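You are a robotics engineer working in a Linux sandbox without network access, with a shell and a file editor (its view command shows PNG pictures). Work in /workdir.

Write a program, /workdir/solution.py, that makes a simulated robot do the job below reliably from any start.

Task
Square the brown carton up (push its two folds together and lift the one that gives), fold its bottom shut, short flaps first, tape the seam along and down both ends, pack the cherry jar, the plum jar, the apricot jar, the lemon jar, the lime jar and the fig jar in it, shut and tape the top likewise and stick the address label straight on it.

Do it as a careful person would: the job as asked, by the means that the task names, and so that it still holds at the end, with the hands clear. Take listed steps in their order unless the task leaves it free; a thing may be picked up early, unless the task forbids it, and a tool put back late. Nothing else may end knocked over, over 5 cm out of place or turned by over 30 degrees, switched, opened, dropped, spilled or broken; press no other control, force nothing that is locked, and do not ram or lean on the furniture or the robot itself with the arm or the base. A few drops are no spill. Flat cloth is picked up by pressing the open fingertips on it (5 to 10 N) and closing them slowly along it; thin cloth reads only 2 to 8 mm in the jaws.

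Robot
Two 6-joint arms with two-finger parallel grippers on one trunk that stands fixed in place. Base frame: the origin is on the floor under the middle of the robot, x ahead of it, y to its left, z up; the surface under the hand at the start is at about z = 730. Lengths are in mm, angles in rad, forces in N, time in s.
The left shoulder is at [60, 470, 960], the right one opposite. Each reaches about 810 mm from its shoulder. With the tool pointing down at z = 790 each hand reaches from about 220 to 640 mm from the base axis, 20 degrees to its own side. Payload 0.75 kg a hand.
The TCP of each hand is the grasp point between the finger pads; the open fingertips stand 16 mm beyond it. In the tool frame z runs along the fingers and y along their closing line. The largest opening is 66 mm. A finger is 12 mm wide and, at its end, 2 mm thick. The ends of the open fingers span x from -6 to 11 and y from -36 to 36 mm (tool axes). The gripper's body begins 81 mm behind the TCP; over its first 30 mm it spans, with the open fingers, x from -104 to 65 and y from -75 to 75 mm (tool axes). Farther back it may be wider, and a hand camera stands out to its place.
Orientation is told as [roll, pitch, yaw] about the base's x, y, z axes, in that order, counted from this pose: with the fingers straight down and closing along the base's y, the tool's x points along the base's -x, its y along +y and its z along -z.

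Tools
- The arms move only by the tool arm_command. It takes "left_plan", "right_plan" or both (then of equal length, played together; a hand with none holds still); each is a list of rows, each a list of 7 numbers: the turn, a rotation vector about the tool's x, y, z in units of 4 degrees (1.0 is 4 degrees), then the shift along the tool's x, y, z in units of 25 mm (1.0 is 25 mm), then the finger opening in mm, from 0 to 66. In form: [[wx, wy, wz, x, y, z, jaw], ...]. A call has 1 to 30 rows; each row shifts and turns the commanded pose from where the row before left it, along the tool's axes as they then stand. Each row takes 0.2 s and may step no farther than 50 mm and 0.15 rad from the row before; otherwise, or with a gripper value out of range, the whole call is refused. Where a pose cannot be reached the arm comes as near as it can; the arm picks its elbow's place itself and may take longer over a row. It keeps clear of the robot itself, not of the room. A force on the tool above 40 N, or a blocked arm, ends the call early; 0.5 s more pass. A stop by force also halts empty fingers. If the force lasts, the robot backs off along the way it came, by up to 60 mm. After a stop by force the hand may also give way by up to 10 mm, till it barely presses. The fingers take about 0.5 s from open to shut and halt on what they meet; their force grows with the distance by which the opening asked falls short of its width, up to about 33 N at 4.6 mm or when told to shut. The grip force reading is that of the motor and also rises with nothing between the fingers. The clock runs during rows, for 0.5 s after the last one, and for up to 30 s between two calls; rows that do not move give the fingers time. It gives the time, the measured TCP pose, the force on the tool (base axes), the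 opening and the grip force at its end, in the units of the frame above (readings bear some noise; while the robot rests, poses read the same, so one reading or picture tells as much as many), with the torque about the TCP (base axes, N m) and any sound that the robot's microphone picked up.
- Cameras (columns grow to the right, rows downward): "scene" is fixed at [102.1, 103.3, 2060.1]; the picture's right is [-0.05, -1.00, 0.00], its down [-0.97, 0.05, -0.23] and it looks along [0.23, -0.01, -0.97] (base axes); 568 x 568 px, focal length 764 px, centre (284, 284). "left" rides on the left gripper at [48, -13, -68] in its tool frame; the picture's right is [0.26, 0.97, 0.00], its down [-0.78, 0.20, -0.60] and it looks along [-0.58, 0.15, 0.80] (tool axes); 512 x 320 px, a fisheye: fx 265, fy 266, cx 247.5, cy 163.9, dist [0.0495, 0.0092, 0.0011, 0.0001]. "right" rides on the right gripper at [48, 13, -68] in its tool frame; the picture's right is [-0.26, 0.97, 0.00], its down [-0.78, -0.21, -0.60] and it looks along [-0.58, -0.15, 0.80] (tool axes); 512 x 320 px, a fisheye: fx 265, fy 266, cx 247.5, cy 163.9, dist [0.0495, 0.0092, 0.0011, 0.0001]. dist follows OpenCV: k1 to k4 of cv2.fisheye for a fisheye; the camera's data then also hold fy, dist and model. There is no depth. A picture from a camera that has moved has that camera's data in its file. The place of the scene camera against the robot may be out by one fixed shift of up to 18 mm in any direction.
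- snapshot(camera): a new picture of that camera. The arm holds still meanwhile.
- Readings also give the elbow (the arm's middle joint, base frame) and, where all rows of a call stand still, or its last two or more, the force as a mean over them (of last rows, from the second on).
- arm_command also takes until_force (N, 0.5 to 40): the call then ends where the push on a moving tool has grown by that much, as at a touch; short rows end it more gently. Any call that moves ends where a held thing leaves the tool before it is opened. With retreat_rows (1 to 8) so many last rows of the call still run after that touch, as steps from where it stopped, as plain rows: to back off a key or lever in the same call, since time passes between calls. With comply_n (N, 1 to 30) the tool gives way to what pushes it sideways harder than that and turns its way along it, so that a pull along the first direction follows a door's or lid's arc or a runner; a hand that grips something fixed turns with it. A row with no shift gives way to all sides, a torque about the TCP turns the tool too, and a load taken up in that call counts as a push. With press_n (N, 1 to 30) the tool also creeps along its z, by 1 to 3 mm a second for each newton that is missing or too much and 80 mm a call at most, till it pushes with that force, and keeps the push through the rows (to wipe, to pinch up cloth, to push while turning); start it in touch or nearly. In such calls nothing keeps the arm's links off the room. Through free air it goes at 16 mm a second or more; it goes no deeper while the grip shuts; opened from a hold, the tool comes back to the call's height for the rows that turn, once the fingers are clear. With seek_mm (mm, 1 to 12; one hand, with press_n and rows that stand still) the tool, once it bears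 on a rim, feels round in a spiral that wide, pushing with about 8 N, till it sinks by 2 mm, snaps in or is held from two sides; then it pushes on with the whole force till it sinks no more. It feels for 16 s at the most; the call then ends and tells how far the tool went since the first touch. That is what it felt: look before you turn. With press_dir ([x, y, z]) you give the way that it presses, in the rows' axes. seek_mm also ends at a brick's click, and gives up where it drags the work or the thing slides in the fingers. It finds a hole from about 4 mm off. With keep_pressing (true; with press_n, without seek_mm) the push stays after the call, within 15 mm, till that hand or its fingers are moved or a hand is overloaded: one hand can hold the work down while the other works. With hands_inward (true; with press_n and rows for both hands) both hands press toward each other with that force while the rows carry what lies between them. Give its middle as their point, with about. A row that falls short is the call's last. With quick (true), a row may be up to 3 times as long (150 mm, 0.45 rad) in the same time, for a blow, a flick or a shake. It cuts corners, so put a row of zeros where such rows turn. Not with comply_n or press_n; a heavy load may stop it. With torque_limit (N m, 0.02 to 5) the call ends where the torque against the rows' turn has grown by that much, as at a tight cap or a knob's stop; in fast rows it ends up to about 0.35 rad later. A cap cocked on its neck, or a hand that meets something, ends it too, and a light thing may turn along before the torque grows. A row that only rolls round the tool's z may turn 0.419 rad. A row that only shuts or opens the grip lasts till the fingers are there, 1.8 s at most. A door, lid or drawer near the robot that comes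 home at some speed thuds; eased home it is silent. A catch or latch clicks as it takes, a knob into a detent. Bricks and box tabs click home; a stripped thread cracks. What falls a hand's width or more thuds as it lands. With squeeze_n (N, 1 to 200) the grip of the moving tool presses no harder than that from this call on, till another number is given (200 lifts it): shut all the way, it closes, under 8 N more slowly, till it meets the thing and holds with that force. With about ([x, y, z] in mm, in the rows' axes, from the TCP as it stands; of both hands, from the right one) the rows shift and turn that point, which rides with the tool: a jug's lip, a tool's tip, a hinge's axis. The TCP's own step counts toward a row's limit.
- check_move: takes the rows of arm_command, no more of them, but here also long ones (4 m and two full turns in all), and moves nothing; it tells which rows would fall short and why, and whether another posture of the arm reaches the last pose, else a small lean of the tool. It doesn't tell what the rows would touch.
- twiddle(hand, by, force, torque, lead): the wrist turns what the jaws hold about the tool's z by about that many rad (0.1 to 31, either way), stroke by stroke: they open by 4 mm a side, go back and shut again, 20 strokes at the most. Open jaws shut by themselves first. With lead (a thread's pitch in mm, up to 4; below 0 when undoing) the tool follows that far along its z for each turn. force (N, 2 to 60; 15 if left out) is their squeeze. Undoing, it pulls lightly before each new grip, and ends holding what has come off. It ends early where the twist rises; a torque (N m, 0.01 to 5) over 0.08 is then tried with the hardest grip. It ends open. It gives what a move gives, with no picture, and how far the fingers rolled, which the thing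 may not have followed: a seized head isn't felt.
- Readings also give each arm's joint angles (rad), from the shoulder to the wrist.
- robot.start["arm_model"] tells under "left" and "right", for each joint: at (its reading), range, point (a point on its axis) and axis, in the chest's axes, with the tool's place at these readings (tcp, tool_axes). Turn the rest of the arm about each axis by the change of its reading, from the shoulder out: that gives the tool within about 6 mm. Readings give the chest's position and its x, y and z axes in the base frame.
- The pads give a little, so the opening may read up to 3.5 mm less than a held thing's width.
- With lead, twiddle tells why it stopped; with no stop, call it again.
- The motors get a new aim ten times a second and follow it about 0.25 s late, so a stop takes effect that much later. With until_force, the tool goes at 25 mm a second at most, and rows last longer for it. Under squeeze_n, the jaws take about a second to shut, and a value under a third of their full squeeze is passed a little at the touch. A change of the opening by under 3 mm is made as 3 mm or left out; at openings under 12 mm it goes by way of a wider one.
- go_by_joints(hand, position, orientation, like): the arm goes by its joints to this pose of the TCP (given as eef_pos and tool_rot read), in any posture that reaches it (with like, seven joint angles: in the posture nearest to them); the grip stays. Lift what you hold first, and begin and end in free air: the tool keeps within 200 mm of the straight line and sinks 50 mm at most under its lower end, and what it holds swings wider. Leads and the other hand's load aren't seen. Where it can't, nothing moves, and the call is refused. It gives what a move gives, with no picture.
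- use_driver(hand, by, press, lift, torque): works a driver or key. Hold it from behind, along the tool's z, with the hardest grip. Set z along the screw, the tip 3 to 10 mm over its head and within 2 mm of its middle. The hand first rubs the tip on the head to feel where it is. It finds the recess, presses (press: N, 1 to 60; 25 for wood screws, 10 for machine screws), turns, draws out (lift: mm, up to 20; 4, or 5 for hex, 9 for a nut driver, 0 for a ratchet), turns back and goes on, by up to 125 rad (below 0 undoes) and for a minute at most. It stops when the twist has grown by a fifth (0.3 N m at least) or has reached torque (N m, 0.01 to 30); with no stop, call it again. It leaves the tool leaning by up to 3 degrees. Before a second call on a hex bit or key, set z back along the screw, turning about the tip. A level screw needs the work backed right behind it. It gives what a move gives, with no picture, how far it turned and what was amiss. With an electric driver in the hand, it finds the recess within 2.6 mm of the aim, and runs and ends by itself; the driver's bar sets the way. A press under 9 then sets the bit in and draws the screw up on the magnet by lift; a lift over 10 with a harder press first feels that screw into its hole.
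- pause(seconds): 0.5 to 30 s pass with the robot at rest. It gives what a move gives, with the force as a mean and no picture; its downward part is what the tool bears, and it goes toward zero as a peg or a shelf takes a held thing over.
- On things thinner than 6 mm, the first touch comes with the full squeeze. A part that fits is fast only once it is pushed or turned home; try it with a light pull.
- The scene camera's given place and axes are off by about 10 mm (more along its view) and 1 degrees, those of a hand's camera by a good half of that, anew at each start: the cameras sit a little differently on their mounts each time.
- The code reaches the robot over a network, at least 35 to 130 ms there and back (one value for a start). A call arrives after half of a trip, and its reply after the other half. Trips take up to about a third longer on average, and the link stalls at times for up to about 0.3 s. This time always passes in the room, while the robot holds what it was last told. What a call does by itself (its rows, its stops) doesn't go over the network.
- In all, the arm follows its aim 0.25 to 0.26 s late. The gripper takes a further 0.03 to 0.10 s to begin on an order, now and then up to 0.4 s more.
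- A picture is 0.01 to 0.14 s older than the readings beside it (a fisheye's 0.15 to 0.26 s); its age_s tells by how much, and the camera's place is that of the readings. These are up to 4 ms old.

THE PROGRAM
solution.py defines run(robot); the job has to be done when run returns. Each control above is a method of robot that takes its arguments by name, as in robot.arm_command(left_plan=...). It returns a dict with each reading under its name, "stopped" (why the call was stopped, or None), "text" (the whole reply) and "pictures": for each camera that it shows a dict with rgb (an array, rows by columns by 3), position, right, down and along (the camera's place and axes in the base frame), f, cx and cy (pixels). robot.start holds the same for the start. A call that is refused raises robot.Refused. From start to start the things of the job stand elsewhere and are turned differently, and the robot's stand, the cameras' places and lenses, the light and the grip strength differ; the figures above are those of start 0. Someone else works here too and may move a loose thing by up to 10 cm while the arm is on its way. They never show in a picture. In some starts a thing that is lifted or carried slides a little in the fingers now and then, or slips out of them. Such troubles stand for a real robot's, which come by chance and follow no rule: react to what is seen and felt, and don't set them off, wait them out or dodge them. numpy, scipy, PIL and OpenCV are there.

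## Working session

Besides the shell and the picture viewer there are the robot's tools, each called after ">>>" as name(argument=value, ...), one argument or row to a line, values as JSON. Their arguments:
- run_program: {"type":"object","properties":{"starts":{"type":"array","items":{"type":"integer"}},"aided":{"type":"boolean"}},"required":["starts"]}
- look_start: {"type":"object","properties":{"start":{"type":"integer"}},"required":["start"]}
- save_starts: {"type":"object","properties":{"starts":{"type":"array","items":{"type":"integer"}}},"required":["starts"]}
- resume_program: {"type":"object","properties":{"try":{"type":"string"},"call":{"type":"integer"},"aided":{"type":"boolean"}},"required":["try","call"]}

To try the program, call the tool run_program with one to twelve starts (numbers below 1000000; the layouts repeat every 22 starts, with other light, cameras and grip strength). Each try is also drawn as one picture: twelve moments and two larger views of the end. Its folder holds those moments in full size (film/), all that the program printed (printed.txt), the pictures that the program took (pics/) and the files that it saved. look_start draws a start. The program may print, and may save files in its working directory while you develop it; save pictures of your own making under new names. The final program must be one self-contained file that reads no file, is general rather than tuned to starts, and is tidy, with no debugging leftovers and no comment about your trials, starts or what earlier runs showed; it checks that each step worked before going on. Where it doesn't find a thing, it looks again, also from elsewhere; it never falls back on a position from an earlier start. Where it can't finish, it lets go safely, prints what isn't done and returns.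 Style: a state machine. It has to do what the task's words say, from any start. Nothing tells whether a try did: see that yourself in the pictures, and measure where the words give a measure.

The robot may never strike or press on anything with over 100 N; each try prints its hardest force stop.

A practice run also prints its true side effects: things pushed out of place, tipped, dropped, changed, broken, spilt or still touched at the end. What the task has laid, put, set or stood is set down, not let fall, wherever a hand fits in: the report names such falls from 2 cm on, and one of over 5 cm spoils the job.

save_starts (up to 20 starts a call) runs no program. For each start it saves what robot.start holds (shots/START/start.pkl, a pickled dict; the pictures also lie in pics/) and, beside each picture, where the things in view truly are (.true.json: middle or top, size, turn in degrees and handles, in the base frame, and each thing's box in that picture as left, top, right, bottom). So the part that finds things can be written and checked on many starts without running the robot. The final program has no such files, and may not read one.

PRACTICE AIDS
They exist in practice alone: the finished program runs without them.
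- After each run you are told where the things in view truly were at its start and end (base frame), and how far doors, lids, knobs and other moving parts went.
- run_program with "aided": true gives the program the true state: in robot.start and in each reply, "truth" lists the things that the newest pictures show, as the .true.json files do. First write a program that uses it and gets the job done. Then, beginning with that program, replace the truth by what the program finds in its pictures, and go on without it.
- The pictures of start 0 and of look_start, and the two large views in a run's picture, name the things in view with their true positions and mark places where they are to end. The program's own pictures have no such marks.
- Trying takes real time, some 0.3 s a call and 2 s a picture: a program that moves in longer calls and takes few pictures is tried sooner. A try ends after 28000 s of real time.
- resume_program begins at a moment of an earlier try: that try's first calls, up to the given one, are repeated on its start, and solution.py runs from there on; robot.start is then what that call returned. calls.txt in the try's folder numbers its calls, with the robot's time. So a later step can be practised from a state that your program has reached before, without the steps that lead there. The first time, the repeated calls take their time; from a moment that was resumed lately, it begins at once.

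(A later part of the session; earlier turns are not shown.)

```bash
cd /workdir; sed -n 1,400p src/f_job.py
```

```text
# ---------------------------------------------------------------- the job

SURVEY = {'left': [(0.3, 0.7, 0.8, 0.1, 1.8, -1.3), (0.6, 0.9, 0.6, 1.0, 1.6, 0.7), (0.8, 0.1, 2.1, 1.5, 0.5, 0.0),
                   (1.1, 0.3, 1.7, -0.2, 0.6, -0.9), (1.4, 0.8, 0.8, -0.6, 1.6, 0.2)],
          'right': [(1.5, 0.8, 0.9, -1.1, 1.7, -1.4), (1.3, 0.5, 1.4, -0.6, 1.8, 0.1), (1.0, -0.1, 2.3, -1.0, 0.5, -0.7),
                    (0.6, 0.0, 2.0, 1.1, 0.5, 0.0), (0.4, 0.5, 1.2, 0.2, 1.6, -1.2)]}
FLAT_PLACE = pose([392, 135, TABLE + 2.6], turn(Z, -12))  # the middle of the flat carton where both arms can square it
OPENED_PLACE = pose([384, 156, TABLE], turn(Z, -12))
FOLD_PLACE = (350, 115, 48)  # x, y and yaw at which both arms can fold the flaps of the standing carton
TAPE_PLACE = (347, 55, 30)
FLIP_PLACE = (385, 90, 12)
PACK_PLACE = (344, 2, 44)
SHUT_PLACE = (360, 54, 35)
OPEN_CARTON = Standing(*PACK_PLACE, 0, -44, -44, -44, -44, rim=TABLE + CARD + DEEP)
FLAT_HALF = vec(DEEP / 2 + FLAP, (LONG + SHORT) / 2, 0)


def near_place(p, *places):
    """Whether a jar at p stands too near to the standing carton at one of the places."""
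    offsets = [np.abs((p - (x, y, 0)) @ turn(Z, yaw))[:2] for x, y, yaw in places]
    return any(np.linalg.norm(np.maximum(offset - (LONG / 2, SHORT / 2), 0)) < 52 for offset in offsets)


def in_the_way(p, flat):
    """Whether a jar at p stands where the carton or the hands will have to be, with the flat carton's middle at flat."""
    for t in (0, 0.3, 0.6, 1):
        a, b, _ = apply(inv(blend(flat, FLAT_PLACE, t)), p)
        if abs(a) < 160 and abs(b) < 209 or t == 1 and abs(a) < 50 and abs(b) < 285:
            return True
    return near_place(p, FOLD_PLACE, TAPE_PLACE, FLIP_PLACE, PACK_PLACE)


JAR_IN_HAND = vec(2, 0, 4)
# Places in the carton: along, across and the floor's height; then the hand's heading and lean that keep it off the walls.
SLOTS = [(0, 29, 3, 232, -6), (0, -29, 3, 52, -6), (64, 33, 7, 224, -14), (64, -33, 7, 136, -14), (-64, 33, 7, -44, -14), (-64, -33, 7, 44, -14)]


def jar_hold(lid, yaw, lean):
    """The pose in which a hand holds a jar by its top, leaning toward the heading yaw."""
    R = aim(leaning(level(yaw), lean), level(yaw + 90))
    return pose(lid - 9 * Z - R @ JAR_IN_HAND, R)


def jar_paths(lid, lean, blocks):
    """The clear ways down to a jar's place with the hand leaning so."""
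    holds = [jar_hold(lid, yaw, lean) for yaw in range(0, 360, 15)]
    paths = [[shifted(backed(T, 40), 55 * Z), shifted(backed(T, 40), 25 * Z), backed(T, 30), T] for T in holds]
    return [path for path in paths if is_clear(path, blocks)]


def slot_paths(carton, side, slot):
    """The ways down to a place in the carton; the hand may come leaning, for more reach."""
    u, v, floor, yaw, lean = slot
    lid = apply(carton.T, [u, v, 0]) * (1, 1, 0) + (LID_LEVEL + floor + 1) * Z
    T, axis = jar_hold(lid, carton.yaw + yaw, lean), cross(lid - shoulder(side), Z)
    return [[shifted(about(lid, axis, tilt) @ T, 175 * Z), shifted(about(lid, axis, tilt / 3) @ T, 115 * Z), shifted(T, 60 * Z), T]
            for tilt in (0, 12, 24)]


class Job:
    tries = 0

    def __init__(self, robot):
        self.rig, self.jars, self.packed, self.carton = Traveller(robot), {}, {}, None

    def survey(self):
        rig = self.rig
        for side in SIDE:
            rig.go_by_joints(side, PARK)
        pictures = [rig.picture('scene')]
        for left, right in zip(SURVEY['left'], SURVEY['right']):
            rig.travel(66, left=vec(*left), right=vec(*right))
            pictures += [rig.picture(side) for side in SIDE]
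        rig.park()
        self.jars = calibrate(rig, pictures)
        for arm in rig.arms.values():
            arm.goal = arm.goal + arm.offset
        self.look()
        self.find_label()
        return 'make_room'

    def find_label(self):
        guess = spot_label(self.scene)
        if guess is None:
            raise Trouble('the label is not to be seen')
        traced = trace_label(self.scene, guess)
        self.label = guess if traced is None else traced
        self.rig.blocks['feeder'] = feeder_blocks(self.label)[0]

    # ------------------------------------------------------------ handling jars

    def spot_jar(self, picture, name):
        """Where a picture shows a jar: at its old place or, if it has been moved, where no other one is known to be."""
        lid = trace_lid(picture, self.jars[name])
        if lid and lid_misfit(lid[1], name) < 1.5:
            return lid[0]
        strays = [(p, colour) for p, colour in find_lids(picture) if lid_misfit(colour, name) < 1
                  and all(np.linalg.norm(p - known) > 25 for other, known in self.jars.items() if other != name)]
        return min(strays, key=lambda lid: lid_misfit(lid[1], name) + np.linalg.norm(lid[0] - self.jars[name]) / 300, default=[None])[0]

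    def pictures_of(self, place, distance=320):
        """Pictures of a place, one after another: by the scene camera and by each hand."""
        self.rig.park()
        self.scene = self.rig.picture('scene')
        yield self.scene
        for side in sorted(SIDE, key=lambda side: np.linalg.norm(place - shoulder(side))):
            yield self.rig.peek(side, place, distance)

    def find_jar(self, name):
        for picture in self.pictures_of(self.jars[name]):
            place = self.spot_jar(picture, name)
            if place is not None:
                return place
        raise Trouble(f'the {name} jar is not to be seen')

    def free_spots(self):
        return bare_spots(self.scene)

    def obstacles(self, name, carton=None):
        """What a hand must keep off when it takes the named jar."""
        jars = [Block(pose(p - 40 * Z), [0, 0, 20], JAR_RADIUS + 2) for other, p in self.jars.items() if other != name]
        return [*(carton or self.carton).parts, *feeder_blocks(self.label), *jars]

    def holds(self, lid, blocks):
        """The hands and leans with which a jar can be taken from a place."""
        ways = [(lean, jar_paths(lid, lean, blocks)) for lean in (12, -14, 28, -28, 42, -42)]
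        for least in (0.2, 0.07):
            holds = [(side, lean) for lean, paths in ways for side in ('right', 'left') if self.rig.can(side, paths, least)]
            if holds:
                return holds
        return []

    def stays_in_reach(self, lid):
        """Whether a jar can still be taken from a place when the carton stands open."""
        return bool(self.holds(lid, [*OPEN_CARTON.parts, *feeder_blocks(self.label)]))

    def follow_jars(self):
        """Note where the scene camera sees a jar that is no longer in its old place."""
        for name, old in self.jars.items():
            place = self.spot_jar(self.scene, name)
            if place is not None and 8 < np.linalg.norm(place - old) < 150:
                self.jars[name] = place

    def go_over_jar(self, name, side, lean):
        """Bring a hand over a jar and make sure that it is still there. Gives the hand's way down, or None."""
        rig, old = self.rig, self.jars[name]
        rig.park(other(side))
        path, = rig.begin(66, **{side: jar_paths(old, lean, self.obstacles(name))})
        rig.move(**{side: path[1]}, mm=20)
        seen = self.spot_jar(rig.picture(side), name)
        self.jars[name] = self.find_jar(name) if seen is None else seen
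        shift = self.jars[name] - old
        if np.linalg.norm(shift) > 12:
            return None
        if seen is None:
            rig.park(other(side))
            rig.begin(66, **{side: [path]})
            rig.move(**{side: path[1]}, mm=20)
        return [shifted(T, shift) for T in path]

    def take_jar(self, name, side, lean):
        """Lift a jar; False if it turns out to stand elsewhere."""
        rig, path = self.rig, self.go_over_jar(name, side, lean)
        if path is None:
            return False
        rig.move(**{side: path[2:]}, mm=16, hold=1)
        self.note('at jar')
        rig.grip(side, 0, hold=2)
        rig.loads[side] = [[0, 0, 17, 30]]
        rig.move(**{side: path[-2::-1]}, mm=20)
        self.note('lifted')
        if rig[side].gap < 38:
            raise Trouble(f'the {name} jar is not in the hand')
        return True

    def set_jar(self, side, path, jaw):
        rig = self.rig
        rig.move(**{side: path[1:-1]}, mm=20)
        rig.settle(side, within=2.5)
        rig.move(**{side: path[-1]}, mm=12, hold=1)
        self.note('jar down')
        held = rig[side].gap > 38
        rig.grip(side, jaw, hold=1)
        rig.loads[side] = ()
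        rig.move(**{side: path[-2::-1]}, mm=22)
        if not held:
            raise Trouble('the jar has slipped out of the hand')

    def move_jar(self, name, *wishes):
        """Stand a jar on the nearest free spot that meets the first wish that can be met; False if there is none."""
        rig, blocks = self.rig, self.obstacles(name)
        holds = self.holds(self.jars[name], blocks)
        spots = sorted((spot for spot in self.free_spots() if all(np.linalg.norm(spot - p) > (25 if other == name else 70) for other, p in self.jars.items())),
                       key=lambda spot: np.linalg.norm(spot - self.jars[name]))
        for spot in (spot for wish in wishes for spot in spots if holds and wish(spot)):
            for side, lean in holds:
                paths = jar_paths(spot, lean, blocks)
                if rig.can(side, paths, 0.2):
                    if self.take_jar(name, side, lean):
                        self.set_jar(side, *rig.begin(**{side: paths}), jaw=62)
                        self.jars[name] = spot
                    return True
        return False

    def clear_away(self, hinders):
        """Move one jar that hinders, or that would be out of reach for packing; False if none can or need be moved."""
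        self.follow_jars()
        for name, p in sorted(self.jars.items(), key=lambda jar: jar[1][1]):
            if hinders(p) or not self.stays_in_reach(p):
                wishes = [lambda spot: not hinders(spot) and self.way_to_pack(name, spot, OPEN_CARTON, SLOTS[2:]),
                          lambda spot: not hinders(spot) and self.stays_in_reach(spot),
                          lambda spot: hinders(p) and not hinders(spot)]
                if self.move_jar(name, *wishes):
                    self.look()
                    return True
        return False

    def make_room(self):
        flat = self.carton.middle
        return 'make_room' if self.clear_away(lambda p: in_the_way(p, flat)) else 'slide'

    # ------------------------------------------------------------ setting the carton up

    def slide_paths(self, side, goal):
        """A hand's ways as it presses on its half of the flat carton and takes that to the goal."""
        s, paths = SIDE[side], []
        for lean in (5, 18, 30):
            press = tip([0, 135 * s, 7 - 2 * s], aim(leaning(-s * Y, lean), -X))
            path = [blend(self.carton.middle, goal, t) @ press for t in (0, 0.5, 1)]
            paths.append([shifted(path[0], 60 * Z), *path, shifted(path[-1], 50 * Z)])
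        return self.rig.prefer(side, paths)

    def slide(self):
        """Bring the flat carton to where it is squared. Beyond the right hand's reach, the left one first draws it nearer."""
        rig, flat = self.rig, self.carton.middle
        distance, angle = apart(flat, FLAT_PLACE)
        if distance < 22 and angle < 7:
            return 'square'
        both = rig.can('right', self.slide_paths('right', FLAT_PLACE), 0.15)
        sides, goal = (SIDE, FLAT_PLACE) if both else (['left'], shifted(flat, 0.6 * (FLAT_PLACE - flat)[:3, 3]))
        paths = dict(zip(sides, rig.begin(50, **{side: self.slide_paths(side, goal) for side in sides})))
        rig.move(**{side: shifted(path[1], 6 * Z) for side, path in paths.items()}, mm=18)
        rig.move(**{side: [path[1]] * 2 for side, path in paths.items()}, push=-8 * Z)
        self.note('pressed')
        rig.move(**{side: path[2:4] for side, path in paths.items()}, mm=12, deg=3, hold=1)
        self.note('slid')
        rig.move(**{side: path[4] for side, path in paths.items()}, mm=20, push=NO_PUSH)
        self.expect(Lying(*apply(goal, 75 * Y)[:2], heading(goal[:3, 0]), 2))
        self.look()
        return 'make_room'

    def square(self):
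        """Push the folds together, lift the one that gives, and bend the walls well past square so that they stay.

        The flat carton buckles only if it is pushed between its two layers. So each hand stands on the table,
        leaning such that the edge of its inner fingertip is as high as the middle of its fold.
        """
        rig, found = self.rig, self.carton.T
        gap, inward = (12, 10, 14)[self.tries % 3], -found[:3, 1]
        edges, raised = {'left': vec(0, -2, 16), 'right': vec(0, gap / 2 + 2, 16)}, dict.fromkeys(SIDE, 0)

        def hands(opening, left_in, right_in, leans=(30, 28), left_up=0, right_up=150, lift=0, tilt=0):
            frame, wall = blend(found, OPENED_PLACE, min(max(opening - 30, 0) / 45, 1)), vec(0, -cos(opening), sin(opening))
            left = (105 - left_in) * Y + left_up * wall + (2 + lift) * Z
            right = apply(about(left, X, -tilt), (right_in - 105) * Y + right_up * wall + (gap + 4) * sin(28) * Z)
            return {side: frame @ pose(point + raised[side] * Z, turn(X, -SIDE[side] * lean) @ DOWN) @ pose(-edges[side])
                    for side, point, lean in zip(SIDE, (left, right), leans)}

        def through(*stages):
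            return {side: [stage[side] for stage in stages] for side in SIDE}

        def span():
            return np.linalg.norm(apply(rig['left'].at, edges['left']) - apply(rig['right'].at, edges['right']))

        def squeeze(left, right):
            return {'left': left * inward, 'right': -right * inward}

        later = [(32, 3, 3, (32, 30), 0, 148, 5), (55, 3, 3, (42, 38), 0, 146, 8), (70, 1, 3, (52, 45), 12, 143, 8),
                 (84, -2, -2, (62, 45), 42, 141), (100, 0, 0, (68, 45), 55, 140), (120, 0, 0, (70, 45), 60, 140)]
        outside = hands(0, -14, -12)
        rig.begin({'left': 0, 'right': gap}, **{side: [[shifted(path[0], 60 * Z), *path]]
                                                for side, path in through(outside, *[hands(*stage) for stage in later]).items()})
        rig.move(**{side: shifted(T, 6 * Z) for side, T in outside.items()}, mm=15, hold=1)
        left_depth, right_depth = rig.touch_down(*SIDE)
        raised.update(left=7.5 - left_depth, right=6 - right_depth)
        self.note('down')
        rig.move(left=[hands(0, -14, -12, lift=3)['left'], hands(0, -7, -12)['left']], mm=8, hold=1)
        rig.settle('left', within=0.8)
        self.note('near')
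        rig.move(left=hands(0, 20, -12)['left'], mm=5, hold=1)
        self.note('touch')
        rig.move(**through(*[hands(0, 16, -12)] * 3), push=squeeze(14, 10))
        flat = span()
        self.note(f'squeezed {flat:.0f}')
        rig.move(**hands(0, 16, -12, tilt=11), mm=12, hold=1)
        self.note(f'lifted {span():.0f}')
        for force in (19, 24, 28):
            if flat - span() < 10:
                rig.move(left=[hands(0, 24, -12, lift=2)['left']] * 3, push=force * inward, hold=1)
                self.note(f'pushed {force} {span():.0f}')
        for stage in later:
            rig.move(**hands(*stage), mm=9, deg=4, push=squeeze(11, 11) if stage[0] < 60 else NO_PUSH)
            self.note(f'{stage[0]} {span():.0f}')
        left, right, across = rig['left'].aimed, rig['right'].aimed, OPENED_PLACE[:3, 1]
        rig.move(left=[shifted(left, 22 * across + 10 * Z), shifted(left, 90 * across + 110 * Z)], mm=25)
        rig.move(right=shifted(right, 30 * across - 35 * Z), mm=8, hold=10)
        self.note('135')
        rig.move(right=[shifted(right, b * across + z * Z) for b, z in ((20, -5), (-10, 30), (-50, 70), (-100, 110))], mm=10)
        self.expect(Lying(*OPENED_PLACE[:2, 3], heading(OPENED_PLACE[:3, 0]), 88))
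        self.look()
        return 'stand'

    def stand(self):
        """Take the upper bottom flap and stand the carton on its top end."""
        rig, lying = self.rig, self.carton
        start, yaw = lying.middle[:3, 3], lying.values[2]

        def hand(t):
            a = 90 * t
            middle = start + (FOLD_PLACE - start) * t * t
            middle[2] = TABLE + 76 * cos(a) + 131 * sin(a) + 22 * min(1, 3 * t)
            tube = pose(middle, turn(Z, yaw + (FOLD_PLACE[2] - 90 - yaw) * t * t) @ turn(Y, a))
            pitch = turn(Y, 19 - 17 * t)
            return tube @ pose([-113, lying.slope[1] / 2, 74.5], aim(pitch @ level(-8), pitch @ Z))

        path = [hand(t) for t in np.linspace(0, 1, 13)]
        path[0], path[1] = shifted(path[0], 13 * Z), shifted(path[1], 5 * Z)
        rig.begin(45, left=[[backed(path[0], 45), *path]])
        rig.move(left=path[0], mm=15, hold=1)
        self.pinch('left')
        rig.move(left=path[1:], mm=18, deg=4)
        self.note('turned')
        rig.move(left=shifted(path[-1], -24 * Z), mm=8, hold=1)
        self.note('set')
        rig.grip('left', 45, hold=1)
        rig.move(left=shifted(path[-1], 30 * Z) @ pose(0 * Z, turn(X, -18)), mm=20)
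        self.expect(Standing(*FOLD_PLACE, 0, 0, 0, 0, 0, rim=TABLE + FLAP + DEEP))
        self.look()
        return 'crease'

    def pinch(self, side):
        self.rig.grip(side, 0, hold=2)
        self.note('pinched')

    def expect(self, carton):
        self.carton = carton
        self.rig.blocks['carton'] = carton.block()

    # ------------------------------------------------------------ folding an end shut

    def crease(self):
        """Bend each short flap in between the long ones, where it keeps the carton square."""
        rig = self.rig
        for i in SHORT_FLAPS:
            carton = self.carton
            if carton.flaps[i] > 12:
                continue
            placed = Standing(*FOLD_PLACE, carton.skew / 2, *carton.flaps, rim=carton.rim)
            flaps = [carton.flap(i)] + [placed.flap(i, a) for a in (carton.flaps[i], 16, 32, 48, 35, 21)]
            path = [flap @ pose(60 * Z, DOWN) for flap in flaps]
            path, = rig.begin(40, left=either_roll([backed(path[0], 55), *path, backed(path[-1], 55)]))
            rig.move(left=path[1], mm=20, hold=1)
            self.pinch('left')
            rig.move(left=path[2:-1], mm=12, deg=4)
            rig.grip('left', 40, hold=1)
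            rig.move(left=path[-1], mm=25)
            self.expect(placed.folded({i: 20}))
            self.look()
        return 'fold_short'

    def fingertip(self, i, angle, lean, along=0.0):
        """The pose in which shut fingers bear on the outside of a flap that is at this angle."""
        inward = -self.carton.flap(i, 0)[:3, 1]
        return tip(apply(self.carton.flap(i, angle), [along, 0, 53 if i in SHORT_FLAPS else 48]), aim(leaning(inward, lean), cross(Z, inward)))

    def push_paths(self, side, i, start, last, rest, leans, along=0.0):
        """A fingertip's ways as it comes down outside a flap, pushes it in, lets it come back gently and leaves it."""
        angles, paths = (*np.linspace(max(start - 25, -35), last, 10), *np.linspace(last, rest - 22, 5)), []
        for steeper in (0, 10, 20):
            path = [self.fingertip(i, a, np.interp(a, (70, last), leans) - steeper, along) for a in angles]
            outside = shifted(path[0], max(FLAP * sin(-start) - 10, 0) * self.carton.flap(i, 0)[:3, 1])
            paths.append([shifted(outside, 50 * Z), outside, *path, shifted(path[-1], 80 * Z)])
        return self.rig.prefer(side, paths)

    def push_pair(self, flaps, last, rest, leans):
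        """Push two opposite flaps in at once, so that the carton stays put."""
        rig = self.rig
        left, right = rig.begin(0, **{side: self.push_paths(side, i, self.carton.flaps[i], last, rest, leans) for side, i in zip(SIDE, flaps)})
        for part, mm, rows in ((slice(1, 2), 20, 0), (slice(2, 12), 10, 15), (slice(12, 17), 7, 0), (slice(17, 18), 25, 0)):
            rig.move(left=left[part], right=right[part], mm=mm, hold=rows)
            self.note('pair')
        self.expect(self.carton.folded(dict.fromkeys(flaps, rest)))
        self.look()

    def fold_short(self):
        """Bend the short flaps as far as they go, so that they stay nearly level."""
        self.push_pair(SHORT_FLAPS, *((136, 78) if self.packed else (150, 82)), (45, 30))
        return 'raise_long' if self.packed else 'fold_long'
```

```bash
cd /workdir; sed -n 401,763p src/f_job.py
```

```text
    def fold_over(self):
        """Fold the top's long flaps over the short ones, which the jars keep from being bent far enough to stay level.

        The right hand takes the first long flap loosely and so deep that its inner fingertip holds the near short flap down.
        """
        rig, carton = self.rig, self.carton
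        roll = [carton.flap(1, a) @ tip([-46, 0, 5], aim(leaning(X, 53), Y)) for a in np.linspace(carton.flaps[1] / 2, 48, 6)]
        hold = [self.fingertip(0, a, 25, 10) for a in (60, 100)]
        above = shifted(hold[1], 115 * Z - 10 * carton.u)
        roll, = rig.begin(40, right=either_roll([shifted(backed(roll[0], 70), 12 * Z), shifted(roll[0], 20 * Z), *roll, backed(roll[-1], 100)]))
        rig.move(right=roll[1:3], mm=12, hold=1)
        rig.grip('right', 10, hold=1)
        self.note('caged')
        rig.begin(0, left=[[above, *hold]])
        rig.move(left=hold, mm=15, hold=1)
        self.note('held')
        rig.move(right=roll[3:6], mm=8, deg=3.5)
        self.note('28')
        rig.move(right=roll[6:-1], mm=8, deg=3.5)
        self.note('46')
        rig.move(left=above, mm=20)
        first, = rig.begin(left=self.push_paths('left', 1, 38, 94, 51, (45, 45), 20))
        rig.move(left=first[1:6], mm=15)
        self.note('taken')
        rig.grip('right', 20, hold=1)
        rig.move(right=roll[-1], mm=15)
        self.note('out')
        rig.move(left=first[6:12], mm=8)
        rig.move(left=[first[11]] * 2, push=-14 * Z)
        self.note('pinned')
        second, = rig.begin(0, right=self.push_paths('right', 3, carton.flaps[3], 98, 51, (45, 50)))
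        rig.move(right=second[1], mm=20)
        rig.move(right=second[2:12], mm=10, hold=15)
        self.note('both')
        rig.move(left=first[12:17], right=second[12:17], mm=7, push=NO_PUSH)
        rig.move(left=first[17], right=second[17], mm=25)
        self.expect(carton.folded({0: 87, 1: 51, 2: 87, 3: 51}))
        self.look()
        return 'fetch_gun'

    def roll_flap(self, i, angle):
        """The right hand's pose as it holds a long flap by its near end."""
        end = 1 if i == 1 else -1
        return self.carton.flap(i, angle) @ pose([-88 * end, 0, 56], aim(leaning(end * X, 65), -end * Y))

    def fold_long(self):
        """Roll the first long flap in while the other hand keeps the far short flap out of its way."""
        rig, carton = self.rig, self.carton
        roll = [self.roll_flap(3, a) for a in np.linspace(carton.flaps[3], 55, 5)] + [self.roll_flap(3, 72)]
        hold = [self.fingertip(0, a, lean, -10) for a, lean in ((60, 40), (100, 35))]
        rig.begin(40, right=[[backed(roll[0], 60), *roll]])
        rig.move(right=roll[0], mm=15, hold=1)
        self.pinch('right')
        rig.begin(0, left=[[shifted(hold[0], 70 * Z), *hold]])
        rig.move(left=hold, mm=15, hold=1)
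        self.note('held')
        rig.move(right=roll[1:-1], mm=8, deg=3.5)
        self.note('55')
        rig.move(left=[shifted(hold[1], 25 * carton.u + 30 * Z), shifted(hold[1], 30 * carton.u + 30 * carton.v + 120 * Z)], mm=20)
        rig.park('left')
        rig.move(right=[roll[-1], self.roll_flap(3, 50)], mm=8, deg=4)
        self.expect(Standing(*TAPE_PLACE, carton.skew, 85, carton.flaps[1], 85, 31, rim=carton.rim))
        rig.move(right=[self.roll_flap(3, 50), self.roll_flap(3, 43)], mm=12, deg=3, hold=1)
        rig.grip('right', 25, hold=1)
        rig.move(right=backed(rig['right'].aimed, 60), mm=20)
        self.look()
        return 'fold_last'

    def fold_last(self):
        rig, carton = self.rig, self.carton
        roll = [self.roll_flap(1, a) for a in (*np.linspace(carton.flaps[1], 72, 6), 38)]
        roll, = rig.begin(40, right=either_roll([backed(roll[0], 60), *roll, backed(roll[-1], 60)]))
        rig.move(right=roll[1], mm=15, hold=1)
        self.pinch('right')
        rig.move(right=roll[2:-1], mm=8, deg=4)
        rig.grip('right', 25, hold=1)
        rig.move(right=roll[-1], mm=20)
        self.expect(carton.folded({1: 31}))
        self.look()
        return 'press_long'

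    def press_long(self):
        self.push_pair(LONG_FLAPS, 98, 51, (45, 50))
        return 'fetch_gun'

    # ------------------------------------------------------------ taping

    def gun_path(self, gun):
        """From a view over the roll down to the handle; a little askew where the wrist would be at its end."""
        for askew in (0, 4, -4, 8, -8, 12, -12):
            grasp = gun @ GUN_GRASP
            grasp = about(grasp[:3, 3], Z, askew) @ grasp
            path = [shifted(grasp, 40 * gun[:3, 0] + 170 * Z), shifted(grasp, 100 * Z), shifted(grasp, 45 * Z), grasp]
            if self.rig.can('left', [path], 0.08):
                return path
        raise Trouble('the tape gun is out of reach')

    def fetch_gun(self):
        rig = self.rig
        gun = self.find_gun()
        for _ in range(3):
            rig.begin(56, left=[self.gun_path(gun)])
            gun, last = self.find_gun(close=True), gun
            if apart(gun, last)[0] < 25:
                break
        path = self.gun_path(gun)
        grasp = path[-1]
        rig.begin(left=[path[1:]])
        rig.move(left=path[2:], mm=16, hold=1)
        self.pinch('left')
        self.gun_home = grasp
        rig.move(left=shifted(grasp, 190 * Z), mm=15, hold=1)
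        self.feel_gun()
        return 'aim_gun'

    def bar(self, u, v, height):
        """The pose in which the right fingers lie across the top of the carton."""
        return self.carton.T @ tip([u + 10, v, 8 + height], turn(Z, -15) @ aim(leaning(Y, 62), X))

    def roller(self, stage):
        """The left hand's pose and its push at a stage of the roller's way; the gun yields a little in the grip."""
        u, height, slant, along, up = stage
        force, back = vec(along, 0, up), -vec(cos(slant), 0, sin(slant))
        gun = pose([u, 0, height], aim(Y, cross(Y, back)))
        hand = gun @ inv(self.gun_grip)
        torque = cross(gun[:3, 3] - hand[:3, 3], force)[1] / 1000
        return self.carton.T @ about(hand[:3, 3], Y, -GRIP_YIELD * torque) @ hand, -self.carton.T[:3, :3] @ force

    def aim_gun(self):
        self.rig.begin(left=[[self.roller(stage)[0] for part in ROLLER_WAY.values() for stage in part]])
        self.feel_gun()
        self.note('aimed')
        return 'hold_shut'

    def hold_shut(self):
        rig = self.rig
        path = [self.bar(50, 38, 85), self.bar(50, 38, 55), self.bar(50, 24, 0)]
        rig.begin(30, right=[path])
        rig.move(right=path[1], mm=20)
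        rig.move(right=path[2], mm=8, push=-10 * Z)
        rig.move(right=[path[2]] * 3, push=-22 * Z, hold=1)
        self.note('held')
        return 'tape'

    def roll(self, stages, mm):
        for stage in stages:
            hand, push = self.roller(stage)
            self.rig.move(left=between(self.rig['left'].aimed, hand, 4), push=push, mm=mm, deg=4)
            self.note(str(stage[:2]))

    def tape(self):
        rig = self.rig
        self.look(park=False)
        rig['left'].bearing = self.gun_grip[:3, 3]
        for part, stages in ROLLER_WAY.items():
            if part == 'second half':
                rig.move(right=self.bar(50, 24, 18), mm=10, push=NO_PUSH)
                rig.move(right=[self.bar(50, -50, 18), self.bar(0, -50, 18)], mm=20)
                rig.move(right=self.bar(0, -50, 0), mm=6, push=-22 * Z, hold=1)
            free = not any(stages[-1][3:])
            self.roll(stages, 16 if free else 7)
            if free and part != 'away':
                self.feel_gun()
                self.roll(stages[-1:], 16)
                rig.settle('left')
        rig['left'].bearing = np.zeros(3)
        rig.move(right=self.bar(0, -50, 70), mm=15, push=NO_PUSH)
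        rig.park('right')
        self.look(park=False)
        return 'return_gun'

    def return_gun(self):
        rig, home = self.rig, self.gun_home
        rig.begin(left=[[shifted(home, 190 * Z), shifted(home, 150 * Z)]])
        rig.move(left=shifted(home, 2 * Z), mm=12, hold=1)
        self.note('down')
        rig.grip('left', 56, hold=1)
        rig.loads['left'] = ()
        rig.move(left=shifted(home, 110 * Z), mm=25)
        self.look()
        return 'fetch_label' if self.packed else 'flip'

    # ------------------------------------------------------------ turning the carton over and packing it

    def stroke(self, side, quarter):
        """A hand's poses as it comes to a long wall, gives the carton a quarter turn toward itself and leaves it.

        The fingertips have a hold on the card only while they are nearly square to it.
        """
        s, start = SIDE[side], self.carton.values[:3]
        grip = vec(45, 0, -46) if quarter else vec(6, 0, 22)

        def hand(t, lift, half=78):
            a = 90 * (quarter + t)
            x, y, yaw = start + min(a / 90, 1) * (FLIP_PLACE - start)
            height = TABLE + 106 * sin(a) + (131 * cos(a) if a < 90 else -59 * cos(a))
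            tube = pose([x, y, height + lift], turn(Z, yaw)) @ pose(-30 * sin(a) * X, turn(Y, -a))
            return tube @ pose(grip, turn(Y, 90 * (quarter + 1))) @ tip(half * s * Y, aim(leaning(-s * Y, 90 - 7 * t), s * X))

        return [hand(0, 50, 115), hand(0, 0, 98), hand(0, 0), hand(0, 20), *[hand(t, 25) for t in np.linspace(0.125, 1, 8)],
                hand(1, -2), hand(1, 2, 98), hand(1, 50, 115)]

    def flip(self):
        """Press the long walls between both hands and turn the carton over, a quarter turn at a time."""
        rig = self.rig
        for quarter in (0, 1):
            left, right = rig.begin(48, **{side: [self.stroke(side, quarter)] for side in SIDE})
            squeeze = {side: 14 * path[2][:3, 2] for side, path in zip(SIDE, (left, right))}
            rig.move(left=left[1], right=right[1], mm=20)
            rig.move(left=left[2], right=right[2], mm=6)
            rig.move(left=[left[2]] * 3, right=[right[2]] * 3, push=squeeze, hold=1)
            self.note('squeezed')
            rig.move(left=left[3:8], right=right[3:8], mm=10, deg=5)
            self.note('turning')
            rig.move(left=left[8:12], right=right[8:12], mm=10, deg=5)
            self.note('turned')
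            rig.move(left=left[12], right=right[12], mm=6, hold=1)
            self.note('down')
            rig.move(left=left[13], right=right[13], mm=6, push=NO_PUSH)
            rig.move(left=left[14], right=right[14], mm=20)
            self.note('off')
        self.expect(Standing(*FLIP_PLACE, 0, 0, 0, 0, 0, rim=TABLE + CARD + DEEP))
        self.look()
        return 'draw_near'

    def draw(self, place, *angles):
        """Take the carton by its left long flap, bend that flap through the angles, and draw the carton to a place."""
        rig, carton = self.rig, self.carton
        angles = carton.flaps[1], *angles
        placed = Standing(*place, 0, *carton.flaps, rim=carton.rim).folded({1: angles[-1]})
        path = [flap @ pose(60 * Z, DOWN) for flap in (*(carton.flap(1, a) for a in angles), placed.flap(1))]
        path, = rig.begin(40, left=either_roll([backed(path[0], 55), *path, backed(path[-1], 55)]))
        rig.move(left=path[1], mm=20, hold=1)
        self.pinch('left')
        rig.move(left=path[2:-1], mm=12, deg=4, hold=1)
        rig.grip('left', 40, hold=1)
        rig.move(left=path[-1], mm=25)
        self.expect(placed)
        self.look()

    def draw_near(self):
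        """Bring the carton to where both hands reach into it."""
        if self.clear_away(lambda p: near_place(p, *np.linspace(self.carton.values[:3], PACK_PLACE, 3))):
            return 'draw_near'
        self.draw(PACK_PLACE)
        return 'spread'

    def spread(self):
        """Bend the top flaps outward, two opposite ones at a time, to make way for the hands."""
        rig = self.rig
        for flaps in (LONG_FLAPS, SHORT_FLAPS):
            carton, paths = self.carton, {}
            for side, i in zip(SIDE, flaps):
                outward = carton.flap(i, 0)[:3, 1]
                R = aim(leaning(-outward, 20), cross(Z, outward))
                angles = *np.linspace(carton.flaps[i] + 25, -90, 9), -65, -45, -28
                path = [tip(apply(carton.flap(i, a), np.interp(a, (-50, 25), (50, 64)) * Z), R) for a in angles]
                paths[side] = [[shifted(path[0], 50 * Z), *path, shifted(path[-1], 50 * Z)]]
            left, right = rig.begin(60, **paths)
            for part, mm, hold in ((slice(1, 2), 20, 0), (slice(2, 6), 9, 0), (slice(6, 10), 9, 3), (slice(10, 13), 9, 0), (slice(13, 14), 25, 0)):
                rig.move(left=left[part], right=right[part], mm=mm, hold=hold)
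                self.note('spread')
            self.expect(carton.folded(dict.fromkeys(flaps, -44)))
            self.look()
        return 'pack'

    def way_to_pack(self, name, lid, carton, slots):
        """A hand and one of the places in the carton for a jar that stands there, or None."""
        for lean in sorted({slot[-1] for slot in slots}, key=abs):
            paths = jar_paths(lid, lean, self.obstacles(name, carton))
            for side in (side for side in ('right', 'left') if self.rig.can(side, paths, 0.15)):
                for slot in slots:
                    if slot[-1] == lean and self.rig.can(side, slot_paths(carton, side, slot), 0.08):
                        return side, slot
        return None

    def pack(self):
        """Pack the next jar that can be had, if need be by way of a handier spot."""
        if not self.jars:
            return 'fold_short'
        self.follow_jars()
        carton, free = self.carton, [slot for slot in SLOTS if slot not in self.packed.values()]
        for name in (name for name in JARS if name in self.jars):
            way = self.way_to_pack(name, self.jars[name], carton, free)
            if way:
                side, slot = way
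                if self.take_jar(name, side, slot[-1]):
                    self.set_jar(side, *self.rig.begin(**{side: slot_paths(carton, side, slot)}), jaw=55)
                    self.packed[name] = slot
                    del self.jars[name]
            if way or self.move_jar(name, lambda spot: self.way_to_pack(name, spot, carton, free)):
                self.look()
                return 'pack'
        raise Trouble(f"out of reach: {', '.join(self.jars)}")

    def raise_long(self):
        self.draw(SHUT_PLACE, -25, -8, 12, 12, -2)
        return 'fold_over'

    # ------------------------------------------------------------ the label

    def label_place(self, side):
        """Where the label belongs: on the long flap at the side of the hand that brings it."""
        return self.carton.T @ pose([0, 34 * SIDE[side], 1])

    def label_ways(self):
        """The ways to take the label and lay it on: how well the arm follows, the hand, and its hold."""
        blocks, ways = [self.carton.parts[0], feeder_blocks(self.label)[0], ROOM[2]], []
        for side in SIDE:
            for hold in label_holds(side):
                paths = peel_path(self.label, hold), lay_path(self.label_place(side), hold)
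                if is_clear(paths[0], blocks, HAND_BALLS[2:]):
                    ways.append((min(self.rig.best(side, path) for path in paths), side, hold))
        return ways

    def fetch_label(self):
        rig = self.rig
        self.find_label()
        _, side, hold = max(self.label_ways(), key=lambda way: way[0])
        path, = rig.begin(24, **{side: [peel_path(self.label, hold)]})
        rig.move(**{side: path[1]}, mm=20)
        rig.settle(side)
        rig.picture(side)
        rig.move(**{side: path[2]}, mm=8, hold=1)
        self.pinch(side)
        rig.picture(side)
        rig.move(**{side: path[3]}, mm=6)
        self.note('peeling')
        rig.picture('scene')
        rig.move(**{side: path[4:]}, mm=8)
        self.note('peeled')
        rig.picture(side)
        rig.picture('scene')
        self.label_hand = side, hold
        return 'lay_label'

    def press_label(self, side, place, spots):
        """Press on the label with open fingertips at spots along it; they would drag it if they slid."""
        rig, path = self.rig, [place @ tip([spots[0], 0, 70], aim(leaning(-X, 25), -Y))]
        path += [shifted(path[0], place[:3, :3] @ (along - spots[0], 0, height - 70)) for along in spots for height in (12, 1)]
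        path, = rig.begin(40, **{side: either_roll([*path, shifted(path[-1], 70 * Z)])})
        for above, down in zip(path[1:-1:2], path[2::2]):
            rig.move(**{side: above}, mm=15)
            rig.move(**{side: [down] * 2}, mm=6, push=-8 * Z, hold=1)
            self.note('pressed')
            rig.move(**{side: [above] * 2}, mm=12, push=NO_PUSH)
        rig.move(**{side: path[-1]}, mm=25)

    def lay_label(self):
        rig, (side, hold) = self.rig, self.label_hand
        place = self.label_place(side)
        path, = rig.begin(**{side: [lay_path(place, hold)]})
        rig.picture('scene')
        rig.move(**{side: path[1:-1]}, mm=8, hold=1)
        self.note('laid')
        self.press_label(other(side), place, (48, 28, 8))
        rig.grip(side, 14, hold=1)
        rig.move(**{side: [path[-1], shifted(path[-1], 60 * Z)]}, mm=8)
        rig.park(side)
        self.press_label(other(side), place, (-12, -32, -50))
        self.look()
        return 'end'
```

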